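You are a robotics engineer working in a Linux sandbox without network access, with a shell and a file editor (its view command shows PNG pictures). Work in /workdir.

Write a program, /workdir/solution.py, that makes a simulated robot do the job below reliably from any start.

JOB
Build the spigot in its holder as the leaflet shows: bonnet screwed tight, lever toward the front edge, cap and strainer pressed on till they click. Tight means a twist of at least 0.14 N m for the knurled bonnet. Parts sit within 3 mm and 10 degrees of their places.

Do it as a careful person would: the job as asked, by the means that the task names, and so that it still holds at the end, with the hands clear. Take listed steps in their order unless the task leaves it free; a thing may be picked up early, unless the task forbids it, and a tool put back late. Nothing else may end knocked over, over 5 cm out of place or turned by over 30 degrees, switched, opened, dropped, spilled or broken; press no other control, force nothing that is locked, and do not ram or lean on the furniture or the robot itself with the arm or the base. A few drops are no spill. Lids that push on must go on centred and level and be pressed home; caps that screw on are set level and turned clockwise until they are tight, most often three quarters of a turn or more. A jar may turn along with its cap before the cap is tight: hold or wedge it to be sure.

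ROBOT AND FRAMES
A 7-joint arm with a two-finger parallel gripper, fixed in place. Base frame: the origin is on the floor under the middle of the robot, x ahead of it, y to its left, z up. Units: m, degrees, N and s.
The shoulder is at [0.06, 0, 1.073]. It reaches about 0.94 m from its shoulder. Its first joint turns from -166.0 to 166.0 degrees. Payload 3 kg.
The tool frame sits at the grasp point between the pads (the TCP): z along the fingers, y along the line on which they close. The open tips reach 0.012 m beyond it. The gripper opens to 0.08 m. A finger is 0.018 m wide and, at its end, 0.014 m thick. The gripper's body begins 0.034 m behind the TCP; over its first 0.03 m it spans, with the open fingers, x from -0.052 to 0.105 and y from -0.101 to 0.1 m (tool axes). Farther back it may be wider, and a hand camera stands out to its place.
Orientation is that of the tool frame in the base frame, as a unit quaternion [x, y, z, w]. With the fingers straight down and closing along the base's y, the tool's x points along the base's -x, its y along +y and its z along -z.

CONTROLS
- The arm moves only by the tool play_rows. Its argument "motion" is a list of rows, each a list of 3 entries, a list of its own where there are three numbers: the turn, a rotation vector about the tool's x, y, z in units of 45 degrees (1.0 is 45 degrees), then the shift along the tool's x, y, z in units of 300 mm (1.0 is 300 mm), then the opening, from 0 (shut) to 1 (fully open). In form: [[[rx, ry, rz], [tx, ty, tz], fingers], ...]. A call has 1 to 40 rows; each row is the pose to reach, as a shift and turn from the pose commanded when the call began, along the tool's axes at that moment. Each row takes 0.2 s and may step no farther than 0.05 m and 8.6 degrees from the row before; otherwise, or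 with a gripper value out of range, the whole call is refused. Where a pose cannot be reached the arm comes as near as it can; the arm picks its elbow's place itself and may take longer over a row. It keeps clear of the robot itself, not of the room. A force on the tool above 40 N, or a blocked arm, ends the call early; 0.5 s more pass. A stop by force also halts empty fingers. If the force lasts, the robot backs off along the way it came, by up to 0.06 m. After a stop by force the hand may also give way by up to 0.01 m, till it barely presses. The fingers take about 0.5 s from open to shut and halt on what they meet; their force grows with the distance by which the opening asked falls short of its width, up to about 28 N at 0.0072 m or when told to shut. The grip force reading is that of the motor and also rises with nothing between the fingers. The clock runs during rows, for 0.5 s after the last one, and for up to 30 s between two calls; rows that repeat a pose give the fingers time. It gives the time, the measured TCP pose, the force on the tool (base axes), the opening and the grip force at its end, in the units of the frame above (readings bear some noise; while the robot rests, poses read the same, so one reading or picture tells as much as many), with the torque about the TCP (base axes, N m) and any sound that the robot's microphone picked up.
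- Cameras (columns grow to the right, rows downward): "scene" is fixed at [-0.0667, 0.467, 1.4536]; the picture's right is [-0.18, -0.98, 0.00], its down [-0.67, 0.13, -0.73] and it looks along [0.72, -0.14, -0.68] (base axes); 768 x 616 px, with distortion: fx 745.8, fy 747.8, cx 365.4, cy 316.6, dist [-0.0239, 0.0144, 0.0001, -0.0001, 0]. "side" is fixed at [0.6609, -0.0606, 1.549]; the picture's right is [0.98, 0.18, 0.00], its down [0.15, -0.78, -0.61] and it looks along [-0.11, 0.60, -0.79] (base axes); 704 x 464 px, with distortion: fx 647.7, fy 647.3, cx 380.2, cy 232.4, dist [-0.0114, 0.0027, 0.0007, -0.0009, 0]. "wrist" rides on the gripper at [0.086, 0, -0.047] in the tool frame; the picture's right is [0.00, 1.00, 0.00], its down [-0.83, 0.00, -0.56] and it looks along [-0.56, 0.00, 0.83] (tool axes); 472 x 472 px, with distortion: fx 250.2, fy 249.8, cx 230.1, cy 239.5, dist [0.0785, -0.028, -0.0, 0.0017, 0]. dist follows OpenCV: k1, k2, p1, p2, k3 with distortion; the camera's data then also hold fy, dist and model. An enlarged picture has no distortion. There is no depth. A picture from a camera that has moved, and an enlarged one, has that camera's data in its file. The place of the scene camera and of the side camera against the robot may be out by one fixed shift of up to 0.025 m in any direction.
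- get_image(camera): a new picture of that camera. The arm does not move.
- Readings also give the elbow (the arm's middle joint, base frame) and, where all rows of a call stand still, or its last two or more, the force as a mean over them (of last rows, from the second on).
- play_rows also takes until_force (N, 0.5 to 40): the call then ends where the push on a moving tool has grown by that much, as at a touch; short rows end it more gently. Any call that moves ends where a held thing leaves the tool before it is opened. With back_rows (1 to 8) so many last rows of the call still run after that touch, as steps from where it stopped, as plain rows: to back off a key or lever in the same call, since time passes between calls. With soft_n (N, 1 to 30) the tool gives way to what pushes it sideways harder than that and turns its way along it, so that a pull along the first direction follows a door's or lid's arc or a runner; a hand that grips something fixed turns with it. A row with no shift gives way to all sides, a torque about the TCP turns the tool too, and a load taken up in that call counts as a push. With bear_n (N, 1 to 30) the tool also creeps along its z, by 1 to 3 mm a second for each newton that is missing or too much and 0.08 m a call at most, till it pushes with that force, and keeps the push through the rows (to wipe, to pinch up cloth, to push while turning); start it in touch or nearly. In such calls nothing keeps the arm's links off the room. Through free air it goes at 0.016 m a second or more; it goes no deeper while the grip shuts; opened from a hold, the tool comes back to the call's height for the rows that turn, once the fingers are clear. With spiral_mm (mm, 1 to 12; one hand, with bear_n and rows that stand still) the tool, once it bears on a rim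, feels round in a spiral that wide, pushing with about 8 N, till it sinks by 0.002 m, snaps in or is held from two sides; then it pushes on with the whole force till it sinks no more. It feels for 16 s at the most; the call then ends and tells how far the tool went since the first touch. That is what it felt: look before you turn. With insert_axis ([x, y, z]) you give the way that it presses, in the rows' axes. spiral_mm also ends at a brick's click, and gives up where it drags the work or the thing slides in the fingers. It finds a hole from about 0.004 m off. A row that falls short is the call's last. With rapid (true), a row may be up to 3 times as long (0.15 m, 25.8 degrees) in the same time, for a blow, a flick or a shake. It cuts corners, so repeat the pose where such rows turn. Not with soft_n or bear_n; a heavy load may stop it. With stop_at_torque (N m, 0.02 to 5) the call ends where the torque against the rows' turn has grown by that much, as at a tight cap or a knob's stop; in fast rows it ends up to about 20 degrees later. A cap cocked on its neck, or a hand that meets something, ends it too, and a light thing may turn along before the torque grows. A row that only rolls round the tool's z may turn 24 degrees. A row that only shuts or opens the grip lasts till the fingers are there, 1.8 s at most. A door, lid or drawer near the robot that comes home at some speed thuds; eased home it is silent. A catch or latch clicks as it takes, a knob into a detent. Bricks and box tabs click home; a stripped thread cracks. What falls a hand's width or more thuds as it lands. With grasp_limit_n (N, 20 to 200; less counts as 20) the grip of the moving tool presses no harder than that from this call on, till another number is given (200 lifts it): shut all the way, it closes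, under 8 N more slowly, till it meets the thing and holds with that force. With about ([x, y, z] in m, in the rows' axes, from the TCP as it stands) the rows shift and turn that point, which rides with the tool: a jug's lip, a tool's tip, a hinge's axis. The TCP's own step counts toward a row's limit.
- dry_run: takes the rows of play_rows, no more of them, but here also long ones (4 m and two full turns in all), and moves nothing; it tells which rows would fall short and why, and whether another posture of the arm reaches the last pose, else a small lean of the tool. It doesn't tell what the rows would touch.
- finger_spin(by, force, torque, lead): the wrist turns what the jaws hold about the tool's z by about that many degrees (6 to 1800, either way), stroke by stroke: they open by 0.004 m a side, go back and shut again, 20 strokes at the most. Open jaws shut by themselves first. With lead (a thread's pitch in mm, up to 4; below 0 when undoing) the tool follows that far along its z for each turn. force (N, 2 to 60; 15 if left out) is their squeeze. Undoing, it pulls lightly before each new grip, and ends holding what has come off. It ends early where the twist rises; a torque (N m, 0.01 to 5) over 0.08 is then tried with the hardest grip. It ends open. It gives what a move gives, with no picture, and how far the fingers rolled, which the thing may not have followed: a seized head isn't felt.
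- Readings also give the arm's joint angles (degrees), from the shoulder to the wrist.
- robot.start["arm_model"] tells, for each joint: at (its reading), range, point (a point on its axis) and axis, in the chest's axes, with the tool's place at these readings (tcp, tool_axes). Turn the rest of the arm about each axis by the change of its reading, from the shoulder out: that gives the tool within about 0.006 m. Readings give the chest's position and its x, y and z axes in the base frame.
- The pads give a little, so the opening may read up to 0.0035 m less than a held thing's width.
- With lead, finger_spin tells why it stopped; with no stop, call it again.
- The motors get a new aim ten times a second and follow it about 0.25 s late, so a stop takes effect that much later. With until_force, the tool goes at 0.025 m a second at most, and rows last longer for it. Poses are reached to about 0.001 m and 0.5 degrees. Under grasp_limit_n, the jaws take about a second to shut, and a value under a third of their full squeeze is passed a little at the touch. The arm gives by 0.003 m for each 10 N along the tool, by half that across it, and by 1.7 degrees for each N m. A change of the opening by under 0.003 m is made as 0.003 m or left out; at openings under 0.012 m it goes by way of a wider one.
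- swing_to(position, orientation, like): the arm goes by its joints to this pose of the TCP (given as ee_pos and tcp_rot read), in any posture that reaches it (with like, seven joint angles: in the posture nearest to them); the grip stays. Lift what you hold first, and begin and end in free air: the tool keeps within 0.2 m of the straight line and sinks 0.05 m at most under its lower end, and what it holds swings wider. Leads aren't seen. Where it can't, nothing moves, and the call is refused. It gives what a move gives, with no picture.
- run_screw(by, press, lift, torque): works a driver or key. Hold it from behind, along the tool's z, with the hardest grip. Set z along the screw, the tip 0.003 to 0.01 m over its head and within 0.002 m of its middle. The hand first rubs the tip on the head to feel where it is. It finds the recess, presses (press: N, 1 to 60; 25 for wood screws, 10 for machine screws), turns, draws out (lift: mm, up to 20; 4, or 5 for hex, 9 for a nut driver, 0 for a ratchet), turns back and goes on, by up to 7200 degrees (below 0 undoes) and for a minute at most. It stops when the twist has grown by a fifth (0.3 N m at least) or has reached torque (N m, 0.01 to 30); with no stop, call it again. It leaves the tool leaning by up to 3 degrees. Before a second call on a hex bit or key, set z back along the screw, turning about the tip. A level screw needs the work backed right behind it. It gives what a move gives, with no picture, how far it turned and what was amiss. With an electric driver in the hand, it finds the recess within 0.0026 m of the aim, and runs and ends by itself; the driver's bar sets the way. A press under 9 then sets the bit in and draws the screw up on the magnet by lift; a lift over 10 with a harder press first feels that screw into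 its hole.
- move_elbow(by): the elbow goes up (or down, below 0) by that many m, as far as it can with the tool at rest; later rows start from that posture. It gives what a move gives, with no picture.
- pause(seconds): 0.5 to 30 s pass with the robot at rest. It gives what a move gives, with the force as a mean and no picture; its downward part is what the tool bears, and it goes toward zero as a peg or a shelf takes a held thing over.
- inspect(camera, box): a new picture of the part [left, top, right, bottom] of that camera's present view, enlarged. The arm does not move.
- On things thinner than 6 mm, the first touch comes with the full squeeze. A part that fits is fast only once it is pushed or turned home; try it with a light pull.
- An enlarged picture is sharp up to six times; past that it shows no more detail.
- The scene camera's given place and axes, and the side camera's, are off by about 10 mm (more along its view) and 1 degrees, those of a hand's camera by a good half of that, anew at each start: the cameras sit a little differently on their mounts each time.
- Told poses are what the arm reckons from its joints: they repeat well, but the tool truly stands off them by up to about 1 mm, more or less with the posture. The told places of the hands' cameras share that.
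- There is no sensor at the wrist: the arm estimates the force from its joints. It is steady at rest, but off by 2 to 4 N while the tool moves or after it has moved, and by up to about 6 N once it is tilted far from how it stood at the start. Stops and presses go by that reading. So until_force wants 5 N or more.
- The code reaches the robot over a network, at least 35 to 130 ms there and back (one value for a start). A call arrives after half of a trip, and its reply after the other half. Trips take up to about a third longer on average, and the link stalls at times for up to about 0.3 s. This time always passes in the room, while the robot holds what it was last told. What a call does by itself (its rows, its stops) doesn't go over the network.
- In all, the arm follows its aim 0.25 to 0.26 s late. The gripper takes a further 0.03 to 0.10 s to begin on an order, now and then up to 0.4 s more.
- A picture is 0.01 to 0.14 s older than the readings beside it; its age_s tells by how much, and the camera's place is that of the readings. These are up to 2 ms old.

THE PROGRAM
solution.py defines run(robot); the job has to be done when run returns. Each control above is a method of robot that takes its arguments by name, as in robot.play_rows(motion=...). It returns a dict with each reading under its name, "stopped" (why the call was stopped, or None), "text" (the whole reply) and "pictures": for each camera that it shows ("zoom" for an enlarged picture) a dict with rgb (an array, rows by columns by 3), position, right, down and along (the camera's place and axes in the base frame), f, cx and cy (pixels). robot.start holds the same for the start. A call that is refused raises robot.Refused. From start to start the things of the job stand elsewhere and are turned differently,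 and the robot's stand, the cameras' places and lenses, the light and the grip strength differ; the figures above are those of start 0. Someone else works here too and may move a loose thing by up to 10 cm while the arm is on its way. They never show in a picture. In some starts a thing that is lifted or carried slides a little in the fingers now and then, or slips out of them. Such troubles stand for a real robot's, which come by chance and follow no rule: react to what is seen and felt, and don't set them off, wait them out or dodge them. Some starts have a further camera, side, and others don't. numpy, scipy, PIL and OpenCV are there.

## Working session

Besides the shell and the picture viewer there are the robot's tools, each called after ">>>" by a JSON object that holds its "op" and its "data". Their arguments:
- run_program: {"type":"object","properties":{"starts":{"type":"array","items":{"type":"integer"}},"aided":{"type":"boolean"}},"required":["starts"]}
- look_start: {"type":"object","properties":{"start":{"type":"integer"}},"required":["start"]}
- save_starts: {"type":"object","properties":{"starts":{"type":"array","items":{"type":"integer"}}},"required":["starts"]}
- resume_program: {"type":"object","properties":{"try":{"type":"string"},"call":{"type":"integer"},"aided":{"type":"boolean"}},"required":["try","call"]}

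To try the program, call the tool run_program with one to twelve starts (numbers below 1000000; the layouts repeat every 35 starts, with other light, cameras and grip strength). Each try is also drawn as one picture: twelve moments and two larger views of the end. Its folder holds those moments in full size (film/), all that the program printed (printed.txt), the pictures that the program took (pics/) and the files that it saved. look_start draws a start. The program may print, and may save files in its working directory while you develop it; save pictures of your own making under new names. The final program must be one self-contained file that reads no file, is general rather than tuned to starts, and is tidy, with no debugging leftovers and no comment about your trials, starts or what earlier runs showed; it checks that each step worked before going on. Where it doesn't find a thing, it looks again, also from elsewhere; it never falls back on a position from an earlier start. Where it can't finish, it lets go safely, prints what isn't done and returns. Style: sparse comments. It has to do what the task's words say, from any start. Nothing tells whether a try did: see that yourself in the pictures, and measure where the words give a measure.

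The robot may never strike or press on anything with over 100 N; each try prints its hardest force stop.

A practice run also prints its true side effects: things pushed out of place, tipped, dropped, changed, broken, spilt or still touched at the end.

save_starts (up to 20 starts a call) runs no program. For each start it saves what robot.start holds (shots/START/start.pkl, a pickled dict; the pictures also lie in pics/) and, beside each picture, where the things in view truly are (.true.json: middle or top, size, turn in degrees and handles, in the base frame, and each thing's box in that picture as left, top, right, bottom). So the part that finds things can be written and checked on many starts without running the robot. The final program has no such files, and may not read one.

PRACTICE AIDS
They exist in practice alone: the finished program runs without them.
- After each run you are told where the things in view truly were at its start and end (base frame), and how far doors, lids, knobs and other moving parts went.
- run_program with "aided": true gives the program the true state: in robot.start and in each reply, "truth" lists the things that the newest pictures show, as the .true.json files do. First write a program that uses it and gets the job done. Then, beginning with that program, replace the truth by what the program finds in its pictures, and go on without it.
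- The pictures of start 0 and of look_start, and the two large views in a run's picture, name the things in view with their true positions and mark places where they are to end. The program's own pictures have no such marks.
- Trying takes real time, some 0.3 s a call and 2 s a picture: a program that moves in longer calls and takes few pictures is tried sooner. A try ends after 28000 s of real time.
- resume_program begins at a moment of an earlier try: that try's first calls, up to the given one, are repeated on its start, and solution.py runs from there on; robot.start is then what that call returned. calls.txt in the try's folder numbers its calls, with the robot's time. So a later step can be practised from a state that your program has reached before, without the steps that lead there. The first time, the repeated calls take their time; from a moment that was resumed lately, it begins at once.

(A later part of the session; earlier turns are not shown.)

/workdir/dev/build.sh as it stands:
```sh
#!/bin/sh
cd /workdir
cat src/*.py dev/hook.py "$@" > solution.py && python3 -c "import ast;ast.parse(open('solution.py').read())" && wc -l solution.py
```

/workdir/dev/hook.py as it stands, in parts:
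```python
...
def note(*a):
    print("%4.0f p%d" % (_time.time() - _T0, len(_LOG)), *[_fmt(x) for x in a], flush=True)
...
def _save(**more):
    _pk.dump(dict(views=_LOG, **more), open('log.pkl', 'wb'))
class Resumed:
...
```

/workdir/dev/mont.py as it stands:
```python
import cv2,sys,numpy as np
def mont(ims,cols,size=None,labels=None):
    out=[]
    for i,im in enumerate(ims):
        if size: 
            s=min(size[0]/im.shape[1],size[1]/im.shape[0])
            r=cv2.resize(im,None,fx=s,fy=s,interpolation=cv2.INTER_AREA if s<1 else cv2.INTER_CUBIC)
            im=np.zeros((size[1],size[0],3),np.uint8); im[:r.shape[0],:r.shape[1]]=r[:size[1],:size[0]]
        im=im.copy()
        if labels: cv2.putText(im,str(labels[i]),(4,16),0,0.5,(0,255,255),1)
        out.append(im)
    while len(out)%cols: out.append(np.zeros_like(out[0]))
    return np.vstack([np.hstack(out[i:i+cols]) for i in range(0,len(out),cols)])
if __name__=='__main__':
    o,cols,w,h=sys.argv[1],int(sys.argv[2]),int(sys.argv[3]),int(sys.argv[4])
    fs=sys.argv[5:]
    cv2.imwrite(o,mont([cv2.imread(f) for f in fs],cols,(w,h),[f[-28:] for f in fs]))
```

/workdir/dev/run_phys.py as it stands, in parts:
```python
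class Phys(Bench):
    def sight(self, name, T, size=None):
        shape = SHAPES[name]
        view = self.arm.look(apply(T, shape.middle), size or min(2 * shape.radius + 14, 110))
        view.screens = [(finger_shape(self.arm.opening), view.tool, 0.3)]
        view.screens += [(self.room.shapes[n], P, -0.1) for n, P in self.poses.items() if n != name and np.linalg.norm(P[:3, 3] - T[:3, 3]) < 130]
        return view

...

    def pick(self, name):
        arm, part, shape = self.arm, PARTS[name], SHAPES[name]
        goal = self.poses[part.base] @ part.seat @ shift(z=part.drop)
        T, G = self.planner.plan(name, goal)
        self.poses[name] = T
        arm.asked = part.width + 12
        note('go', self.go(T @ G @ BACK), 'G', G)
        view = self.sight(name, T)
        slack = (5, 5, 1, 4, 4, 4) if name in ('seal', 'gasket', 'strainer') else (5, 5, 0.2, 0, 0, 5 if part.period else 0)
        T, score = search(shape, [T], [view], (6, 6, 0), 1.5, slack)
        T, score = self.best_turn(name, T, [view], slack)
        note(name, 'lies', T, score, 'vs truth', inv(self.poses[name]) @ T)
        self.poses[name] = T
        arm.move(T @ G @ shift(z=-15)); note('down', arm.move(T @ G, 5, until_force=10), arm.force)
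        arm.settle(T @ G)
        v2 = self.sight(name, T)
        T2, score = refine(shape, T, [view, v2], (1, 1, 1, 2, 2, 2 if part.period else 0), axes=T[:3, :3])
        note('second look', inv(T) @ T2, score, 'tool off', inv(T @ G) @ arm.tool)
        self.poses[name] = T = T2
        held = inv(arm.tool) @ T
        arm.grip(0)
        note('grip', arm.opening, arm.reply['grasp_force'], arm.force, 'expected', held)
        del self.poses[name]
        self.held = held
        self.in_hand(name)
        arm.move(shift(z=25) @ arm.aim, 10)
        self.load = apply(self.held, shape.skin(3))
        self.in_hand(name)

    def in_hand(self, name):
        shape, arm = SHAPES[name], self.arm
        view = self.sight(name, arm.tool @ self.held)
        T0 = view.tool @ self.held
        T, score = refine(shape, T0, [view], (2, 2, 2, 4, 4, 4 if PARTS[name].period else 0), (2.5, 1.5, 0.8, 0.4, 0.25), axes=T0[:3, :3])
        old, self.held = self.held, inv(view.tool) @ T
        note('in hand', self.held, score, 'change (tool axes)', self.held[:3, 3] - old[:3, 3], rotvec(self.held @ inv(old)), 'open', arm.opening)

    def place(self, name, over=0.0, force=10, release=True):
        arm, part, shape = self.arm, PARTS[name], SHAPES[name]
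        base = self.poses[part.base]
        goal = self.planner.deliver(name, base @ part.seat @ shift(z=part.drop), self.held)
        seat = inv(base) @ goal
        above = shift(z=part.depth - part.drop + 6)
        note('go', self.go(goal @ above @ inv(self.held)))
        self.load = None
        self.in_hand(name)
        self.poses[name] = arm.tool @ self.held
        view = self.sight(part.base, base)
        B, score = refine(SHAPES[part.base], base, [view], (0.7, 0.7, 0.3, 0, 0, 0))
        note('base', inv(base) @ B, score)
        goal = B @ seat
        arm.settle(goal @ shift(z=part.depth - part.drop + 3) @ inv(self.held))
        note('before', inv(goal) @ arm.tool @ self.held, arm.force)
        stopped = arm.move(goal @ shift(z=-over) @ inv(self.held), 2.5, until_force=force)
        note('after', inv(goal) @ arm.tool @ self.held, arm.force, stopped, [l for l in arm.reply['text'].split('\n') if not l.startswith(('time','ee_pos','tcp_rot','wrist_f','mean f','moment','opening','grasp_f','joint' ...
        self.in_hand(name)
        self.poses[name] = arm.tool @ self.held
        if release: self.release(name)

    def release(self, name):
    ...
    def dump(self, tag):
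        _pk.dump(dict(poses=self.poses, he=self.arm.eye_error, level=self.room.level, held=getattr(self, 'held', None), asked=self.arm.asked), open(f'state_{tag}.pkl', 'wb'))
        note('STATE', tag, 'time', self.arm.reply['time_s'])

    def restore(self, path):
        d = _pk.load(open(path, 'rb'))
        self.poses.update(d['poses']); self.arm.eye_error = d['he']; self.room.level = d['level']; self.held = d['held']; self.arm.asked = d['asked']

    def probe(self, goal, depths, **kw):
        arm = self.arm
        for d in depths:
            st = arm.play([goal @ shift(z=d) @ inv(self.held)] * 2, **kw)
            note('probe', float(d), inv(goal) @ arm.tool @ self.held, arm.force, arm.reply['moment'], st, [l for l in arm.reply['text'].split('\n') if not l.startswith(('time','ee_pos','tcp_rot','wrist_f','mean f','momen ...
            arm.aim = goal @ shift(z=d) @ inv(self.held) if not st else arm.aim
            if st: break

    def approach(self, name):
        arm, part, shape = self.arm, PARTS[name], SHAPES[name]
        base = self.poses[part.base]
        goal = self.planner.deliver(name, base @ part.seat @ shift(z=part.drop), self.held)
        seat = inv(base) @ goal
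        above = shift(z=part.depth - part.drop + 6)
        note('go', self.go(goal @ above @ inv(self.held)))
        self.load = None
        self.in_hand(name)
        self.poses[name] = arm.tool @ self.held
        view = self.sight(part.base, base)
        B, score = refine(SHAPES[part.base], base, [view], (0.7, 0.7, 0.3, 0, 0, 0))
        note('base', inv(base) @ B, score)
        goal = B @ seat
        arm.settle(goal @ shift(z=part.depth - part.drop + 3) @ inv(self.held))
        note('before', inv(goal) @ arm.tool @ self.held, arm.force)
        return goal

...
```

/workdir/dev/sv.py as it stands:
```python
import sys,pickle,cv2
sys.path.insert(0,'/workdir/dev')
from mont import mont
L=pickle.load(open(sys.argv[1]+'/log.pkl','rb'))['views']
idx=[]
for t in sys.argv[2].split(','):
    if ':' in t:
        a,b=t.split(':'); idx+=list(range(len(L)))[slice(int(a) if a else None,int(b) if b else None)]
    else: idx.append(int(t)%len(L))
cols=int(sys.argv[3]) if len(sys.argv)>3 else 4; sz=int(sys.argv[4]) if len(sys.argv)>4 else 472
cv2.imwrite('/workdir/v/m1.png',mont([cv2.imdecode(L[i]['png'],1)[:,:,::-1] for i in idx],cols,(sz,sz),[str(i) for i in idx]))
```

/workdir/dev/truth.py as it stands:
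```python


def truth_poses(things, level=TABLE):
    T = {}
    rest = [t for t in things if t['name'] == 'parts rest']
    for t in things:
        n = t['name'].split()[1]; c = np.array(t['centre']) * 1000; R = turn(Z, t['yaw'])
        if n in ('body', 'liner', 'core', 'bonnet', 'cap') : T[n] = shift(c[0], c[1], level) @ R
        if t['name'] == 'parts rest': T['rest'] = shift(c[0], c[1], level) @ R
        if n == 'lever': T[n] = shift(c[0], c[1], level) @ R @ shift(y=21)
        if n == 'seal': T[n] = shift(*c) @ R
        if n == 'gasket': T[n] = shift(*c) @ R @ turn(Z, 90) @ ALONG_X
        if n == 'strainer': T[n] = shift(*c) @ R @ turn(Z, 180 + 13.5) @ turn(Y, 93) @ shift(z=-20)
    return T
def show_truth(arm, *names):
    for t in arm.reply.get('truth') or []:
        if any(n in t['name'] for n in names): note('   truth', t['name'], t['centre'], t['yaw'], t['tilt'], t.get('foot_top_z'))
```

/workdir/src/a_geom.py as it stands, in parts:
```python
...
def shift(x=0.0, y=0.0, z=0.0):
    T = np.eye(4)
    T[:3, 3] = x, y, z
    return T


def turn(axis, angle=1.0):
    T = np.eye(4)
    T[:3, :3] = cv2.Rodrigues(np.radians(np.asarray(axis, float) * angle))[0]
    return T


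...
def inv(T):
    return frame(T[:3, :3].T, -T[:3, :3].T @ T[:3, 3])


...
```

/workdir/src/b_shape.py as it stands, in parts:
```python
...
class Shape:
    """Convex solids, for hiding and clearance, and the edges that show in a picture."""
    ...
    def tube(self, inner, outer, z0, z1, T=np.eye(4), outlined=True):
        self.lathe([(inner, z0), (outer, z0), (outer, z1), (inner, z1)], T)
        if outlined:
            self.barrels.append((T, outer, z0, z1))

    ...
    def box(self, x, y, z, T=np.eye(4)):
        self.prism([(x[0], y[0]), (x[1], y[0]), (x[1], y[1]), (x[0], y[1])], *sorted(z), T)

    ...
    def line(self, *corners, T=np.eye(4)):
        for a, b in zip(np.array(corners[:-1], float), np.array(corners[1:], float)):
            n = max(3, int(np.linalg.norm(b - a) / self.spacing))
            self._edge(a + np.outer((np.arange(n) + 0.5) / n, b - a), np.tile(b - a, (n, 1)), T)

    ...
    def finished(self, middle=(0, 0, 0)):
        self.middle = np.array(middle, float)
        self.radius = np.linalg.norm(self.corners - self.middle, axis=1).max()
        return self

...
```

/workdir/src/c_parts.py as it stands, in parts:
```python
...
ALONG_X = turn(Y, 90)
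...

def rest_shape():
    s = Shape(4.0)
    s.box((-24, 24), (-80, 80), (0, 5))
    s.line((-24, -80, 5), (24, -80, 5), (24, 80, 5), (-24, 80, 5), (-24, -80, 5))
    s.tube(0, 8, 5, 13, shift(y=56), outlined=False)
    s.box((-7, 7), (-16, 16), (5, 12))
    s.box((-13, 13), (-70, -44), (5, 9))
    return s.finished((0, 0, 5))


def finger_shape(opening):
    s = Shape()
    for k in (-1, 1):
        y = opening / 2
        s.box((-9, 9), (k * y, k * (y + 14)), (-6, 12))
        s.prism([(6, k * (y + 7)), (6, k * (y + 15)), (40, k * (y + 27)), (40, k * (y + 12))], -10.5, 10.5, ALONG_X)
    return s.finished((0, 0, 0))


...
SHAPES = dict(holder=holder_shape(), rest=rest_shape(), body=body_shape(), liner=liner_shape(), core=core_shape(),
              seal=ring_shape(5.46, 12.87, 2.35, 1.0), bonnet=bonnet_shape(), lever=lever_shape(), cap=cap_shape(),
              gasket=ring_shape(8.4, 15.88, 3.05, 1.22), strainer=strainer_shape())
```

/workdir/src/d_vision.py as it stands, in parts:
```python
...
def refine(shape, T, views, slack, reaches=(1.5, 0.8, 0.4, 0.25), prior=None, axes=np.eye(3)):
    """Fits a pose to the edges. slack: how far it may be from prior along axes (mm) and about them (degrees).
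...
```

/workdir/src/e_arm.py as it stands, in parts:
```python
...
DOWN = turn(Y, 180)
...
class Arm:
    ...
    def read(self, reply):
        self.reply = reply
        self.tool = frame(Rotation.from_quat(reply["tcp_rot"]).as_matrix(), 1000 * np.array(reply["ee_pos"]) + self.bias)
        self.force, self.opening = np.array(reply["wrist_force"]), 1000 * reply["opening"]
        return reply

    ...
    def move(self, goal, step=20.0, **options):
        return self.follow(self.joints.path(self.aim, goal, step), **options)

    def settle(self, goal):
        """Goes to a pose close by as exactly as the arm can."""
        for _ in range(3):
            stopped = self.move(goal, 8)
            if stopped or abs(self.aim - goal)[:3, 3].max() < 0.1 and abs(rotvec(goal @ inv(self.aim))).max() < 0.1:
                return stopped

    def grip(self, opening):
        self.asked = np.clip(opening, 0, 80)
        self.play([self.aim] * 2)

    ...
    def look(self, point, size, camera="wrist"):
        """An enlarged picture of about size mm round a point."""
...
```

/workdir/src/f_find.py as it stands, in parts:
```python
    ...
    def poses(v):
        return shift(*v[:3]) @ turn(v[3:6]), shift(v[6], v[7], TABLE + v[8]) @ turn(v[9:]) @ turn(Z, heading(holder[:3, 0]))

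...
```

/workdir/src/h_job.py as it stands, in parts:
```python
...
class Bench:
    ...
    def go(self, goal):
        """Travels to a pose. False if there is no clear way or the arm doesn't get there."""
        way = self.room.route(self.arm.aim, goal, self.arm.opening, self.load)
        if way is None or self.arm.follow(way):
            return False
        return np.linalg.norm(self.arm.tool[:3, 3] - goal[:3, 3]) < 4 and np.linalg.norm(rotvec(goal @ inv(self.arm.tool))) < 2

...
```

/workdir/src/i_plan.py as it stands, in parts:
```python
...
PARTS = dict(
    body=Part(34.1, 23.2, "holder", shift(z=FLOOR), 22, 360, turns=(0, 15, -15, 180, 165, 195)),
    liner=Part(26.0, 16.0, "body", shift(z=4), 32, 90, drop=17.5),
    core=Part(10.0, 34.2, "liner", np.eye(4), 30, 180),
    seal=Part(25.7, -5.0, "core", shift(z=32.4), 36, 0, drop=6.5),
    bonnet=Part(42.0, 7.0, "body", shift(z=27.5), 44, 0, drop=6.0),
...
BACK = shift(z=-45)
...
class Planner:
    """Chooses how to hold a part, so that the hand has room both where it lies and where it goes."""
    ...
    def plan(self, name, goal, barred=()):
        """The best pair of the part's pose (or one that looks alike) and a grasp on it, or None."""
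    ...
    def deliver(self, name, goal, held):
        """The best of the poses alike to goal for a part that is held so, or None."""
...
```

View /workdir/v/m1.png

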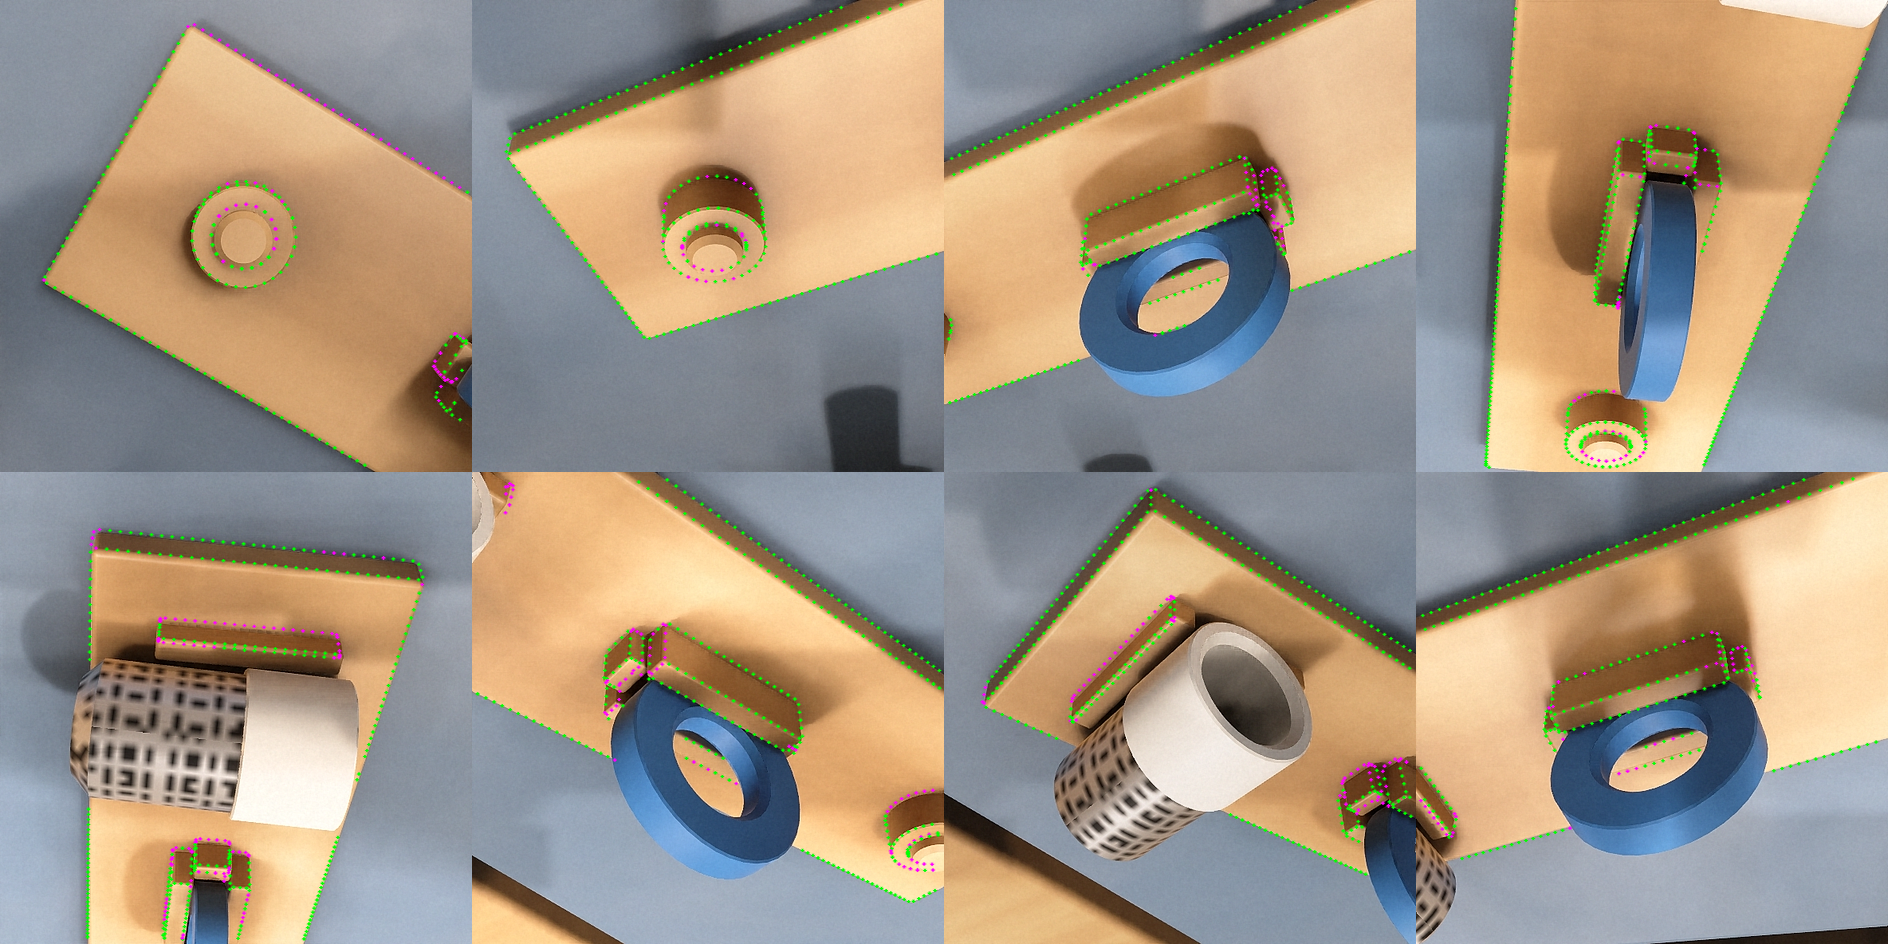

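```bash
cd /workdir && python3 - <<'EOF'
import re
s=open('src/c_parts.py').read()
a=s.index('def rest_shape():'); b=s.index('def finger_shape')
s=s[:a]+'''def rest_shape():
    s = Shape(4.0)
    s.box((-24, 24), (-80, 80), (0, 5))
    for z in (0, 5):
        s.line((-24, -80, z), (24, -80, z), (24, 80, z), (-24, 80, z), (-24, -80, z))
    s.tube(0, 8, 5, 12.5, shift(y=56), outlined=False)
    for k in (-1, 1):
        s.box((k * 3.7, k * 7.5), (-13.75, 13.75), (5, 13.5))
        s.box((-3.3, 3.3), (k * 13.5, k * 17), (5, 11.3))
        s.box((-13.5, 13.5), (k * 9.7 - 56, k * 12.8 - 56), (5, 10))
    return s.finished((0, 0, 5))


'''+s[b:]
open('src/c_parts.py','w').write(s)
s=open('dev/run_phys.py').read()
s=s.replace("def pick(self, name):","def pick(self, name, G=None):").replace("        T, G = self.planner.plan(name, goal)\n","        T, G = self.planner.plan(name, goal) if G is None else (self.poses[name], G)\n")
s=s.replace("def approach(self, name):","def approach(self, name, goal=None):").replace("""        goal = self.planner.deliver(name, base @ part.seat @ shift(z=part.drop), self.held)
        seat = inv(base) @ goal
        above = shift(z=part.depth - part.drop + 6)
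        note('go', self.go(goal @ above @ inv(self.held)))
        self.load = None
        self.in_hand(name)
        self.poses[name] = arm.tool @ self.held
        view = self.sight(part.base, base)
        B, score = refine(SHAPES[part.base], base, [view], (0.7, 0.7, 0.3, 0, 0, 0))
        note('base', inv(base) @ B, score)
        goal = B @ seat
        arm.settle(goal @ shift(z=part.depth - part.drop + 3) @ inv(self.held))
        note('before', inv(goal) @ arm.tool @ self.held, arm.force)
        return goal""","""        if goal is None: goal = self.planner.deliver(name, base @ part.seat @ shift(z=part.drop), self.held)
        seat = inv(base) @ goal
        above = shift(z=part.depth - part.drop + 6)
        note('go', self.go(goal @ above @ inv(self.held)))
        self.load = None
        self.in_hand(name)
        self.poses[name] = arm.tool @ self.held
        view = self.sight(part.base, base, 120)
        B, score = refine(SHAPES[part.base], base, [view], (0.7, 0.7, 0.3, 0, 0, 2))
        note('base', inv(base) @ B, score)
        self.poses[part.base] = B
        goal = B @ seat
        arm.settle(goal @ shift(z=part.depth - part.drop + 3) @ inv(self.held))
        note('before', inv(goal) @ arm.tool @ self.held, arm.force)
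        return goal""")
open('dev/run_phys.py','w').write(s)
EOF
cat > dev/r1.py <<'EOF'


def run(robot):
    b = Phys(Resumed(robot, '/workdir/shots/0/start.pkl')); b.planner = Planner(b.room)
    try:
        b.restore('/workdir/runs/024_start0/state_cap.pkl')
        arm = b.arm; H = b.poses['holder']
        arm.look(H[:3,3]+85*Z, 60)
        arm.grip(30); arm.move(arm.aim @ BACK)
        R = b.poses['rest'] = shift(687.5, 339.6, 739.9) @ turn(Z, -30.4)
        b.poses['gasket'] = R @ shift(z=21) @ ALONG_X
        G = inv(ALONG_X) @ turn(Z, 180) @ DOWN @ shift(z=-5.8)
        b.pick('gasket', G); goal = b.approach('gasket', b.poses['body'] @ PARTS['gasket'].seat); b.dump('abovegasket')
        b.probe(goal, [37, 35, 33, 31, 29, 27, 25, 22, 19, 16, 13, 10, 7, 4])
        b.in_hand('gasket'); show_truth(arm, 'gasket', 'body')
        b.poses['gasket'] = arm.tool @ b.held
        b.release('gasket'); b.dump('gasket')
    finally:
        _save()
EOF
dev/build.sh dev/truth.py dev/run_phys.py dev/r1.py
```

```text
1167 solution.py
```

>>> {"op": "resume_program", "data": {"try": "runs/023_start0", "call": 295, "aided": true}}

```text
start 0: the program ran to its end; ended at 522 s after 35 calls; force stops 0; side effects: none; picture: runs/026_start0/film.png
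truly, at the start (base frame, m): spigot body middle [0.444, 0.559, 0.758], turned 1.0 degrees; valve liner middle [0.666, 0.426, 0.755], turned 46.0 degrees; valve core middle [0.471, 0.409, 0.773], turned 50.0 degrees; stem seal middle [0.716, 0.389, 0.755], turned -30.0 degrees; spigot lever middle [0.52, 0.323, 0.746], turned -6.0 degrees; shank gasket middle [0.688, 0.341, 0.762], turned -120.0 degrees; knurled bonnet middle [0.524, 0.61, 0.75], turned -38.0 degrees; stem cap middle [0.528, 0.395, 0.748], turned -14.0 degrees; mesh strainer middle [0.663, 0.289, 0.757], turned 136.0 degrees
truly, at the end (base frame, m): spigot body middle [0.596, 0.473, 0.792], turned -47.0 degrees; spigot lever middle [0.579, 0.461, 0.828], turned -55.0 degrees; shank gasket middle [0.636, 0.426, 0.79], turned 176.0 degrees; knurled bonnet middle [0.595, 0.473, 0.812], turned -47.0 degrees; stem cap middle [0.596, 0.473, 0.843], turned -150.0 degrees; mesh strainer middle [0.664, 0.29, 0.757], turned 162.0 degrees; parts rest middle [0.688, 0.34, 0.748], turned -30.0 degrees; spigot leaflet middle [0.768, 0.691, 0.873], turned -31.0 degrees; gift bottle middle [0.37, 0.691, 0.812], turned -45.0 degrees; gift bottle middle [0.43, 0.751, 0.812], turned -20.0 degrees; gift bottle middle [0.31, 0.631, 0.812], turned -70.0 degrees; mint infuser middle [0.919, 0.148, 0.763], turned -45.0 degrees; ginger infuser middle [0.983, 0.212, 0.763], turned -45.0 degrees; berry infuser middle [0.856, 0.085, 0.763], turned -45.0 degrees
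 (tool axes) [-0.86, -0.59, 0.51] [-0.01, 0.32, -1.26] open 23.20
  13 p5 in hand [-0.27 -1.03 5.66 | z 1.000 -0.027 0.001 yaw -126.3] 0.24 change (tool axes) [0.32, -0.31, -0.16] [-0.01, -0.34, -0.16] open 23.20
  16 p5 go True
  16 p6 in hand [-0.30 -0.90 5.63 | z 0.999 -0.046 0.001 yaw -149.0] 0.23 change (tool axes) [-0.03, 0.13, -0.03] [0.0, -0.04, -1.09] open 23.20
  17 p7 base [-0.19 0.27 0.06 | 0.00 0.00 -0.26] 0.44
  18 p7 before [0.59 0.35 38.03 | 0.08 0.18 0.00] [0.4, -3.9, 0.7]
  18 p7 STATE abovegasket time 504.90
  19 p7 probe 37.00 [0.49 -0.22 37.33 | -0.02 0.18 0.00] [0.2, -4.0, 0.9] [0.47, -0.14, 0.06] None []
  20 p7 probe 35.00 [0.59 -0.44 35.14 | -0.02 0.18 0.00] [0.4, -3.9, 0.7] [0.45, -0.16, 0.01] None []
  21 p7 probe 33.00 [0.79 -0.65 33.80 | 0.08 0.18 0.00] [1.3, -4.1, 0.7] [0.31, -0.07, -0.02] None []
  23 p7 probe 31.00 [0.49 0.33 30.96 | -0.02 0.18 0.00] [0.8, -2.7, 2.2] [0.32, -0.19, -0.06] None []
  25 p7 probe 29.00 [0.59 -0.10 29.83 | 0.08 0.18 0.00] [2.3, -3.8, 1.8] [0.3, -0.13, -0.04] None []
  26 p7 probe 27.00 [0.59 -0.59 29.62 | 0.19 0.18 0.00] [3.7, -6.1, 2.1] [0.29, -0.02, -0.03] None []
  28 p7 probe 25.00 [0.59 -0.54 29.56 | 0.34 0.09 -0.21] [5.4, -8.9, 2.1] [0.27, -0.04, -0.05] None []
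  31 p7 probe 22.00 [0.89 -1.11 29.15 | 0.44 -0.01 -0.17] [7.8, -12.9, 2.6] [0.26, 0.02, -0.04] None []
  33 p7 probe 19.00 [0.89 -1.11 28.90 | 0.70 -0.27 -0.19] [11.7, -16.1, 2.4] [0.21, -0.01, -0.09] None []
  36 p7 probe 16.00 [0.59 -1.10 28.62 | 0.75 -0.33 -0.04] [14.8, -17.3, 2.2] [0.18, -0.03, -0.13] None []
  38 p7 probe 13.00 [0.59 -1.19 28.01 | 0.85 -0.52 -0.21] [17.1, -20.9, 2.3] [0.17, -0.04, -0.15] None []
  40 p7 probe 10.00 [0.69 -1.40 25.66 | 0.95 -0.38 -0.15] [19.0, -21.8, 1.6] [0.34, 0.01, -0.18] None []
  43 p7 probe 7.00 [0.39 -0.97 22.63 | 0.70 0.18 0.01] [20.7, -22.3, 0.6] [0.7, 0.18, 0.05] None []
  46 p7 probe 4.00 [0.19 -0.97 22.49 | 0.85 0.18 0.01] [24.7, -24.6, 0.6] [0.74, 0.18, 0.1] None []
  47 p8 in hand [-0.62 -0.63 6.09 | z 1.000 -0.012 0.010 yaw -178.0] 0.19 change (tool axes) [-0.32, 0.27, 0.46] [-0.03, -0.48, 1.96] open 30.80
  47 p8    truth spigot body [0.593, 0.476, 0.792] -45.00 1 [0.773, 0.811]
  47 p8    truth shank gasket [0.635, 0.431, 0.792] 157.00 97 [0.774, 0.81]
  52 p8 released [2.8, -4.6, 0.9] []
  56 p9 gasket in holder [54.15 -0.93 51.41 | z 0.999 -0.050 -0.011 yaw 164.8] 0.03
  56 p9    truth shank gasket [0.636, 0.426, 0.79] 176.00 98 [0.771, 0.809]
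  56 p9 STATE gasket time 522.10
```

```bash
cd /workdir && cat runs/026_start0/printed.txt | cut -c1-200;  python3 dev/sv.py runs/026_start0 1: 4 440
```

```text
   6 p1 go True G [-5.80 -0.00 0.00 | z 1.000 0.000 -0.000 yaw -33.7]
   7 p2 gasket lies [687.46 340.27 761.35 | z 0.863 -0.506 -0.006 yaw 148.5] 0.81 vs truth [-0.45 0.55 -0.38 | -0.02 0.32 0.01]
   8 p2 down None [1.7, -3.5, 0.9]
   9 p3 second look [-0.04 0.03 0.05 | 0.02 -0.04 0.00] 0.81 tool off [-0.22 0.09 0.44 | -0.06 0.04 0.13]
  10 p3 grip 23.20 27.80 [1.6, -3.6, 1.0] expected [0.27 -0.13 5.31 | z 1.000 -0.002 0.000 yaw -98.6]
  11 p4 in hand [-0.59 -0.72 5.83 | z 1.000 -0.024 -0.005 yaw -9.2] 0.22 change (tool axes) [-0.86, -0.59, 0.51] [-0.01, 0.32, -1.26] open 23.20
  13 p5 in hand [-0.27 -1.03 5.66 | z 1.000 -0.027 0.001 yaw -126.3] 0.24 change (tool axes) [0.32, -0.31, -0.16] [-0.01, -0.34, -0.16] open 23.20
  16 p5 go True
  16 p6 in hand [-0.30 -0.90 5.63 | z 0.999 -0.046 0.001 yaw -149.0] 0.23 change (tool axes) [-0.03, 0.13, -0.03] [0.0, -0.04, -1.09] open 23.20
  17 p7 base [-0.19 0.27 0.06 | 0.00 0.00 -0.26] 0.44
  18 p7 before [0.59 0.35 38.03 | 0.08 0.18 0.00] [0.4, -3.9, 0.7]
  18 p7 STATE abovegasket time 504.90
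  19 p7 probe 37.00 [0.49 -0.22 37.33 | -0.02 0.18 0.00] [0.2, -4.0, 0.9] [0.47, -0.14, 0.06] None []
  20 p7 probe 35.00 [0.59 -0.44 35.14 | -0.02 0.18 0.00] [0.4, -3.9, 0.7] [0.45, -0.16, 0.01] None []
  21 p7 probe 33.00 [0.79 -0.65 33.80 | 0.08 0.18 0.00] [1.3, -4.1, 0.7] [0.31, -0.07, -0.02] None []
  23 p7 probe 31.00 [0.49 0.33 30.96 | -0.02 0.18 0.00] [0.8, -2.7, 2.2] [0.32, -0.19, -0.06] None []
  25 p7 probe 29.00 [0.59 -0.10 29.83 | 0.08 0.18 0.00] [2.3, -3.8, 1.8] [0.3, -0.13, -0.04] None []
  26 p7 probe 27.00 [0.59 -0.59 29.62 | 0.19 0.18 0.00] [3.7, -6.1, 2.1] [0.29, -0.02, -0.03] None []
  28 p7 probe 25.00 [0.59 -0.54 29.56 | 0.34 0.09 -0.21] [5.4, -8.9, 2.1] [0.27, -0.04, -0.05] None []
  31 p7 probe 22.00 [0.89 -1.11 29.15 | 0.44 -0.01 -0.17] [7.8, -12.9, 2.6] [0.26, 0.02, -0.04] None []
  33 p7 probe 19.00 [0.89 -1.11 28.90 | 0.70 -0.27 -0.19] [11.7, -16.1, 2.4] [0.21, -0.01, -0.09] None []
  36 p7 probe 16.00 [0.59 -1.10 28.62 | 0.75 -0.33 -0.04] [14.8, -17.3, 2.2] [0.18, -0.03, -0.13] None []
  38 p7 probe 13.00 [0.59 -1.19 28.01 | 0.85 -0.52 -0.21] [17.1, -20.9, 2.3] [0.17, -0.04, -0.15] None []
  40 p7 probe 10.00 [0.69 -1.40 25.66 | 0.95 -0.38 -0.15] [19.0, -21.8, 1.6] [0.34, 0.01, -0.18] None []
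  43 p7 probe 7.00 [0.39 -0.97 22.63 | 0.70 0.18 0.01] [20.7, -22.3, 0.6] [0.7, 0.18, 0.05] None []
  46 p7 probe 4.00 [0.19 -0.97 22.49 | 0.85 0.18 0.01] [24.7, -24.6, 0.6] [0.74, 0.18, 0.1] None []
  47 p8 in hand [-0.62 -0.63 6.09 | z 1.000 -0.012 0.010 yaw -178.0] 0.19 change (tool axes) [-0.32, 0.27, 0.46] [-0.03, -0.48, 1.96] open 30.80
  47 p8    truth spigot body [0.593, 0.476, 0.792] -45.00 1 [0.773, 0.811]
  47 p8    truth shank gasket [0.635, 0.431, 0.792] 157.00 97 [0.774, 0.81]
  52 p8 released [2.8, -4.6, 0.9] []
  56 p9 gasket in holder [54.15 -0.93 51.41 | z 0.999 -0.050 -0.011 yaw 164.8] 0.03
  56 p9    truth shank gasket [0.636, 0.426, 0.79] 176.00 98 [0.771, 0.809]
  56 p9 STATE gasket time 522.10
```

View /workdir/v/m1.png

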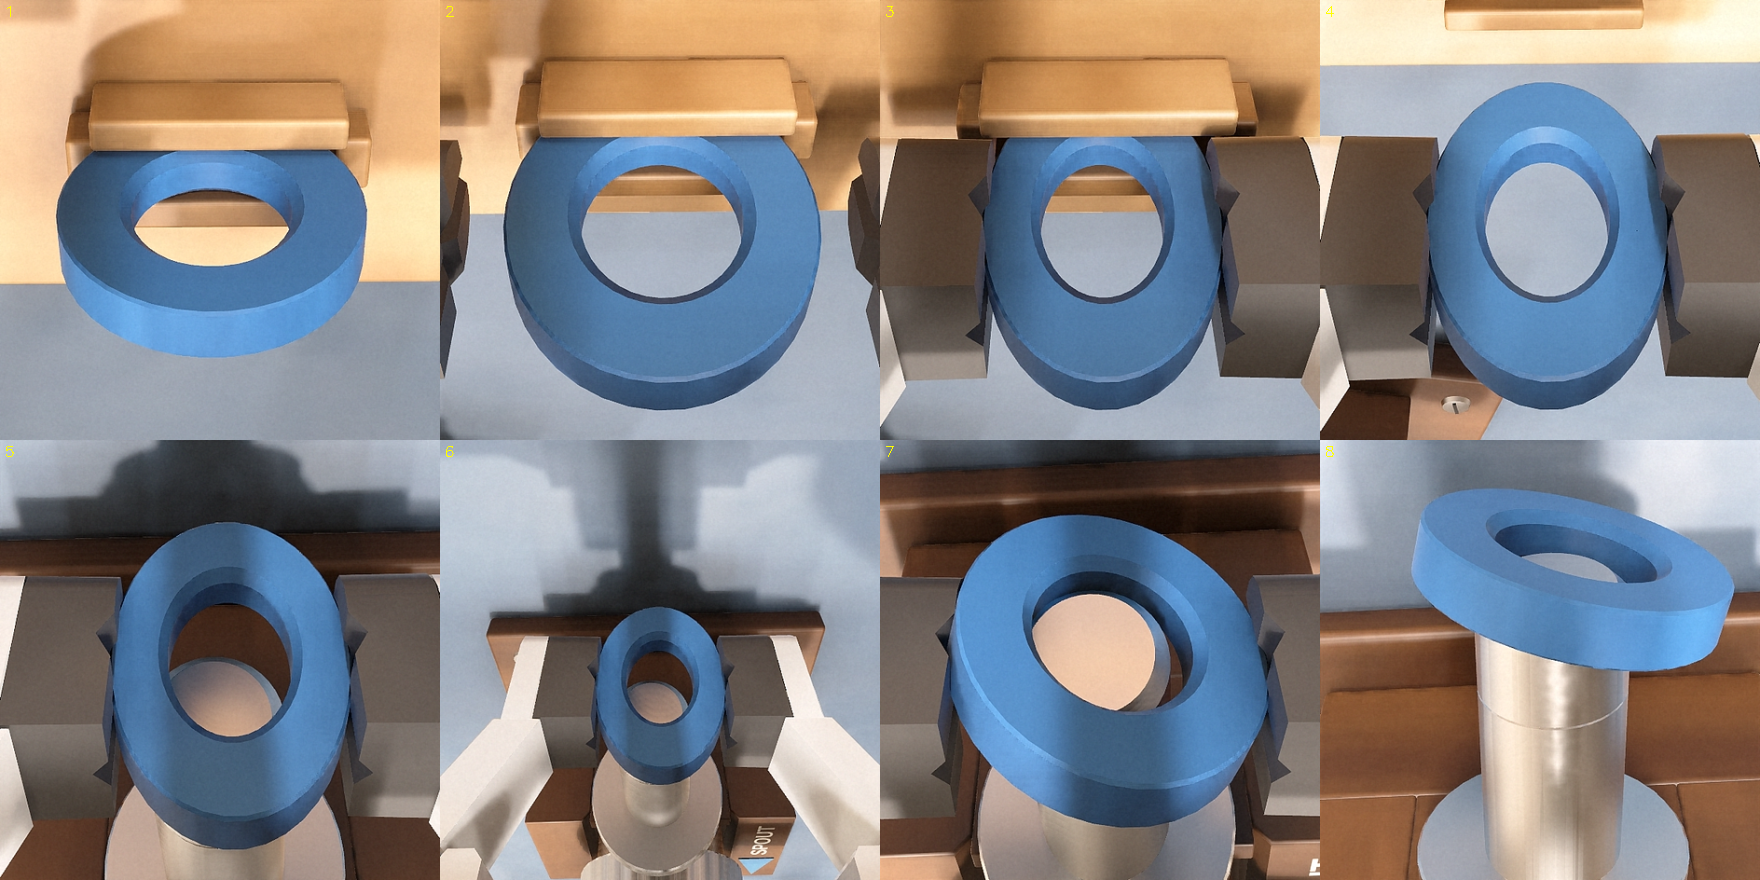

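```bash
cd /workdir && sed -i 's/def pick(self, name, G=None):/def pick(self, name, G=None, to=0):/; s/^        arm.grip(0)$/        arm.grip(to)/' dev/run_phys.py && cat > dev/r1.py <<'EOF'


def run(robot):
    b = Phys(Resumed(robot, '/workdir/shots/0/start.pkl')); b.planner = Planner(b.room)
    try:
        b.restore('/workdir/runs/024_start0/state_cap.pkl')
        arm = b.arm; H = b.poses['holder']
        arm.look(H[:3,3]+85*Z, 60)
        arm.grip(30); arm.move(arm.aim @ BACK)
        R = b.poses['rest'] = shift(687.5, 339.6, 739.9) @ turn(Z, -30.4)
        b.poses['gasket'] = R @ shift(z=21) @ ALONG_X
        G = inv(ALONG_X) @ turn(Z, 180) @ DOWN @ shift(z=-5.8)
        b.pick('gasket', G, 30.6); goal = b.approach('gasket', b.poses['body'] @ PARTS['gasket'].seat); b.dump('abovegasket')
        for d in [35, 33, 31, 29, 27, 25, 22, 19]:
            b.probe(goal, [d]); show_truth(arm, 'gasket')
        b.in_hand('gasket'); show_truth(arm, 'gasket', 'body')
        b.poses['gasket'] = arm.tool @ b.held
        b.release('gasket'); b.dump('gasket')
    finally:
        _save()
EOF
dev/build.sh dev/truth.py dev/run_phys.py dev/r1.py
```

```text
1168 solution.py
```

>>> {"op": "resume_program", "data": {"try": "runs/023_start0", "call": 295, "aided": true}}

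```text
start 0: the program ran to its end; ended at 517 s after 31 calls; force stops 0; side effects: none; picture: runs/027_start0/film.png
truly, at the start (base frame, m): spigot body middle [0.444, 0.559, 0.758], turned 1.0 degrees; valve liner middle [0.666, 0.426, 0.755], turned 46.0 degrees; valve core middle [0.471, 0.409, 0.773], turned 50.0 degrees; stem seal middle [0.716, 0.389, 0.755], turned -30.0 degrees; spigot lever middle [0.52, 0.323, 0.746], turned -6.0 degrees; shank gasket middle [0.688, 0.341, 0.762], turned -120.0 degrees; knurled bonnet middle [0.524, 0.61, 0.75], turned -38.0 degrees; stem cap middle [0.528, 0.395, 0.748], turned -14.0 degrees; mesh strainer middle [0.663, 0.289, 0.757], turned 136.0 degrees
truly, at the end (base frame, m): spigot body middle [0.593, 0.474, 0.792], turned -45.0 degrees; spigot lever middle [0.576, 0.462, 0.829], turned -52.0 degrees; shank gasket middle [0.633, 0.435, 0.792], turned -178.0 degrees; knurled bonnet middle [0.593, 0.475, 0.812], turned -45.0 degrees; stem cap middle [0.592, 0.476, 0.843], turned -150.0 degrees; mesh strainer middle [0.663, 0.29, 0.757], turned 170.0 degrees; parts rest middle [0.688, 0.34, 0.748], turned -30.0 degrees; spigot leaflet middle [0.768, 0.691, 0.873], turned -31.0 degrees; gift bottle middle [0.37, 0.691, 0.812], turned -45.0 degrees; gift bottle middle [0.43, 0.751, 0.812], turned -20.0 degrees; gift bottle middle [0.31, 0.631, 0.812], turned -70.0 degrees; mint infuser middle [0.919, 0.148, 0.763], turned -45.0 degrees; ginger infuser middle [0.983, 0.212, 0.763], turned -45.0 degrees; berry infuser middle [0.856, 0.085, 0.763], turned -45.0 degrees
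.3] 0.42 change (tool axes) [-1.41, -0.14, 0.96] [0.01, 1.06, 0.67] open 29.20
  13 p5 in hand [-2.45 -0.52 6.48 | z 0.999 -0.000 -0.039 yaw -4.7] 0.48 change (tool axes) [-0.87, 0.11, 0.59] [-0.02, 1.43, -0.39] open 29.20
  16 p5 go True
  17 p6 in hand [-2.70 -0.48 6.62 | z 0.999 -0.003 -0.039 yaw -4.6] 0.46 change (tool axes) [-0.25, 0.04, 0.14] [-0.01, 0.02, -0.14] open 29.20
  17 p7 base [0.04 -0.35 0.12 | 0.00 0.00 0.34] 0.46
  18 p7 before [0.19 0.38 38.35 | 0.31 0.12 -0.06] [0.8, -3.1, 0.1]
  18 p7 STATE abovegasket time 506.70
  19 p7 probe 35.00 [0.29 0.05 35.17 | 0.31 0.12 -0.06] [1.3, -2.0, 0.1] [0.14, -0.04, -0.01] None []
  19 p7    truth shank gasket [0.644, 0.425, 0.792] -170.00 92 [0.775, 0.809]
  20 p7 probe 33.00 [0.29 -0.29 32.97 | 0.31 0.12 -0.06] [1.5, -1.8, 0.9] [0.22, -0.15, -0.06] None []
  20 p7    truth shank gasket [0.642, 0.426, 0.792] -170.00 92 [0.776, 0.809]
  21 p7 probe 31.00 [0.29 0.22 31.07 | 0.31 0.12 -0.06] [1.7, -2.0, 0.1] [0.19, -0.13, 0.05] None []
  21 p7    truth shank gasket [0.641, 0.428, 0.792] -170.00 92 [0.776, 0.809]
  23 p7 probe 29.00 [0.29 -0.12 28.87 | 0.31 0.12 -0.06] [2.2, -2.4, 0.6] [0.22, -0.13, 0.06] None []
  23 p7    truth shank gasket [0.639, 0.429, 0.792] -169.00 92 [0.776, 0.809]
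  25 p7 probe 27.00 [0.39 -0.18 26.96 | 0.31 0.12 -0.06] [2.7, -3.0, 0.5] [0.22, 0.03, 0.04] None []
  25 p7    truth shank gasket [0.638, 0.43, 0.792] -169.00 92 [0.775, 0.809]
  27 p7 probe 25.00 [0.49 0.33 25.48 | 0.31 0.12 -0.06] [2.7, -2.9, 0.6] [0.18, 0.14, 0.06] None []
  27 p7    truth shank gasket [0.637, 0.431, 0.792] -169.00 92 [0.775, 0.809]
  29 p7 probe 22.00 [0.39 0.07 21.52 | 0.26 0.12 -0.06] [2.9, -3.2, 0.6] [0.31, 0.08, 0.0] None []
  29 p7    truth shank gasket [0.634, 0.434, 0.792] -169.00 92 [0.775, 0.809]
  31 p7 probe 19.00 [0.48 0.02 20.02 | 0.31 0.27 0.00] [4.3, -4.2, 0.5] [0.35, 0.12, 0.02] None []
  31 p7    truth shank gasket [0.633, 0.435, 0.792] -171.00 92 [0.776, 0.809]
  32 p8 in hand [-0.34 -0.11 5.15 | z 1.000 0.003 0.007 yaw -155.9] 0.80 change (tool axes) [2.36, 0.37, -1.47] [-0.0, -2.65, 0.32] open 30.80
  32 p8    truth spigot body [0.592, 0.475, 0.792] -44.00 0 [0.774, 0.811]
  32 p8    truth shank gasket [0.633, 0.435, 0.792] -171.00 92 [0.776, 0.809]
  35 p8 released [3.7, -4.1, 0.8] []
  37 p9 gasket in holder [55.36 -0.30 51.91 | z 0.999 -0.008 -0.056 yaw 178.9] 0.83
  37 p9    truth shank gasket [0.633, 0.435, 0.792] -178.00 93 [0.775, 0.809]
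  37 p9 STATE gasket time 517.10
```

```bash
cd /workdir && cat runs/027_start0/printed.txt | cut -c1-200;  python3 dev/sv.py runs/027_start0 1: 4 440
```

```text
   6 p1 go True G [-5.80 -0.00 0.00 | z 1.000 0.000 -0.000 yaw -33.7]
   6 p2 gasket lies [687.46 340.32 761.34 | z 0.862 -0.506 -0.004 yaw 148.0] 0.81 vs truth [-0.44 0.60 -0.40 | 0.00 0.26 0.01]
   8 p2 down None [2.1, -3.2, 1.0]
  10 p3 second look [-0.34 -0.08 0.29 | -0.20 0.26 -0.00] 0.80 tool off [0.47 0.55 0.54 | -0.18 -0.01 0.11]
  11 p3 grip 29.20 5.50 [1.9, -3.4, 1.3] expected [-0.18 -0.48 4.92 | z 1.000 -0.005 0.004 yaw -143.7]
  11 p4 in hand [-1.58 -0.63 5.88 | z 1.000 0.006 -0.014 yaw -13.3] 0.42 change (tool axes) [-1.41, -0.14, 0.96] [0.01, 1.06, 0.67] open 29.20
  13 p5 in hand [-2.45 -0.52 6.48 | z 0.999 -0.000 -0.039 yaw -4.7] 0.48 change (tool axes) [-0.87, 0.11, 0.59] [-0.02, 1.43, -0.39] open 29.20
  16 p5 go True
  17 p6 in hand [-2.70 -0.48 6.62 | z 0.999 -0.003 -0.039 yaw -4.6] 0.46 change (tool axes) [-0.25, 0.04, 0.14] [-0.01, 0.02, -0.14] open 29.20
  17 p7 base [0.04 -0.35 0.12 | 0.00 0.00 0.34] 0.46
  18 p7 before [0.19 0.38 38.35 | 0.31 0.12 -0.06] [0.8, -3.1, 0.1]
  18 p7 STATE abovegasket time 506.70
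  19 p7 probe 35.00 [0.29 0.05 35.17 | 0.31 0.12 -0.06] [1.3, -2.0, 0.1] [0.14, -0.04, -0.01] None []
  19 p7    truth shank gasket [0.644, 0.425, 0.792] -170.00 92 [0.775, 0.809]
  20 p7 probe 33.00 [0.29 -0.29 32.97 | 0.31 0.12 -0.06] [1.5, -1.8, 0.9] [0.22, -0.15, -0.06] None []
  20 p7    truth shank gasket [0.642, 0.426, 0.792] -170.00 92 [0.776, 0.809]
  21 p7 probe 31.00 [0.29 0.22 31.07 | 0.31 0.12 -0.06] [1.7, -2.0, 0.1] [0.19, -0.13, 0.05] None []
  21 p7    truth shank gasket [0.641, 0.428, 0.792] -170.00 92 [0.776, 0.809]
  23 p7 probe 29.00 [0.29 -0.12 28.87 | 0.31 0.12 -0.06] [2.2, -2.4, 0.6] [0.22, -0.13, 0.06] None []
  23 p7    truth shank gasket [0.639, 0.429, 0.792] -169.00 92 [0.776, 0.809]
  25 p7 probe 27.00 [0.39 -0.18 26.96 | 0.31 0.12 -0.06] [2.7, -3.0, 0.5] [0.22, 0.03, 0.04] None []
  25 p7    truth shank gasket [0.638, 0.43, 0.792] -169.00 92 [0.775, 0.809]
  27 p7 probe 25.00 [0.49 0.33 25.48 | 0.31 0.12 -0.06] [2.7, -2.9, 0.6] [0.18, 0.14, 0.06] None []
  27 p7    truth shank gasket [0.637, 0.431, 0.792] -169.00 92 [0.775, 0.809]
  29 p7 probe 22.00 [0.39 0.07 21.52 | 0.26 0.12 -0.06] [2.9, -3.2, 0.6] [0.31, 0.08, 0.0] None []
  29 p7    truth shank gasket [0.634, 0.434, 0.792] -169.00 92 [0.775, 0.809]
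  31 p7 probe 19.00 [0.48 0.02 20.02 | 0.31 0.27 0.00] [4.3, -4.2, 0.5] [0.35, 0.12, 0.02] None []
  31 p7    truth shank gasket [0.633, 0.435, 0.792] -171.00 92 [0.776, 0.809]
  32 p8 in hand [-0.34 -0.11 5.15 | z 1.000 0.003 0.007 yaw -155.9] 0.80 change (tool axes) [2.36, 0.37, -1.47] [-0.0, -2.65, 0.32] open 30.80
  32 p8    truth spigot body [0.592, 0.475, 0.792] -44.00 0 [0.774, 0.811]
  32 p8    truth shank gasket [0.633, 0.435, 0.792] -171.00 92 [0.776, 0.809]
  35 p8 released [3.7, -4.1, 0.8] []
  37 p9 gasket in holder [55.36 -0.30 51.91 | z 0.999 -0.008 -0.056 yaw 178.9] 0.83
  37 p9    truth shank gasket [0.633, 0.435, 0.792] -178.00 93 [0.775, 0.809]
  37 p9 STATE gasket time 517.10
```

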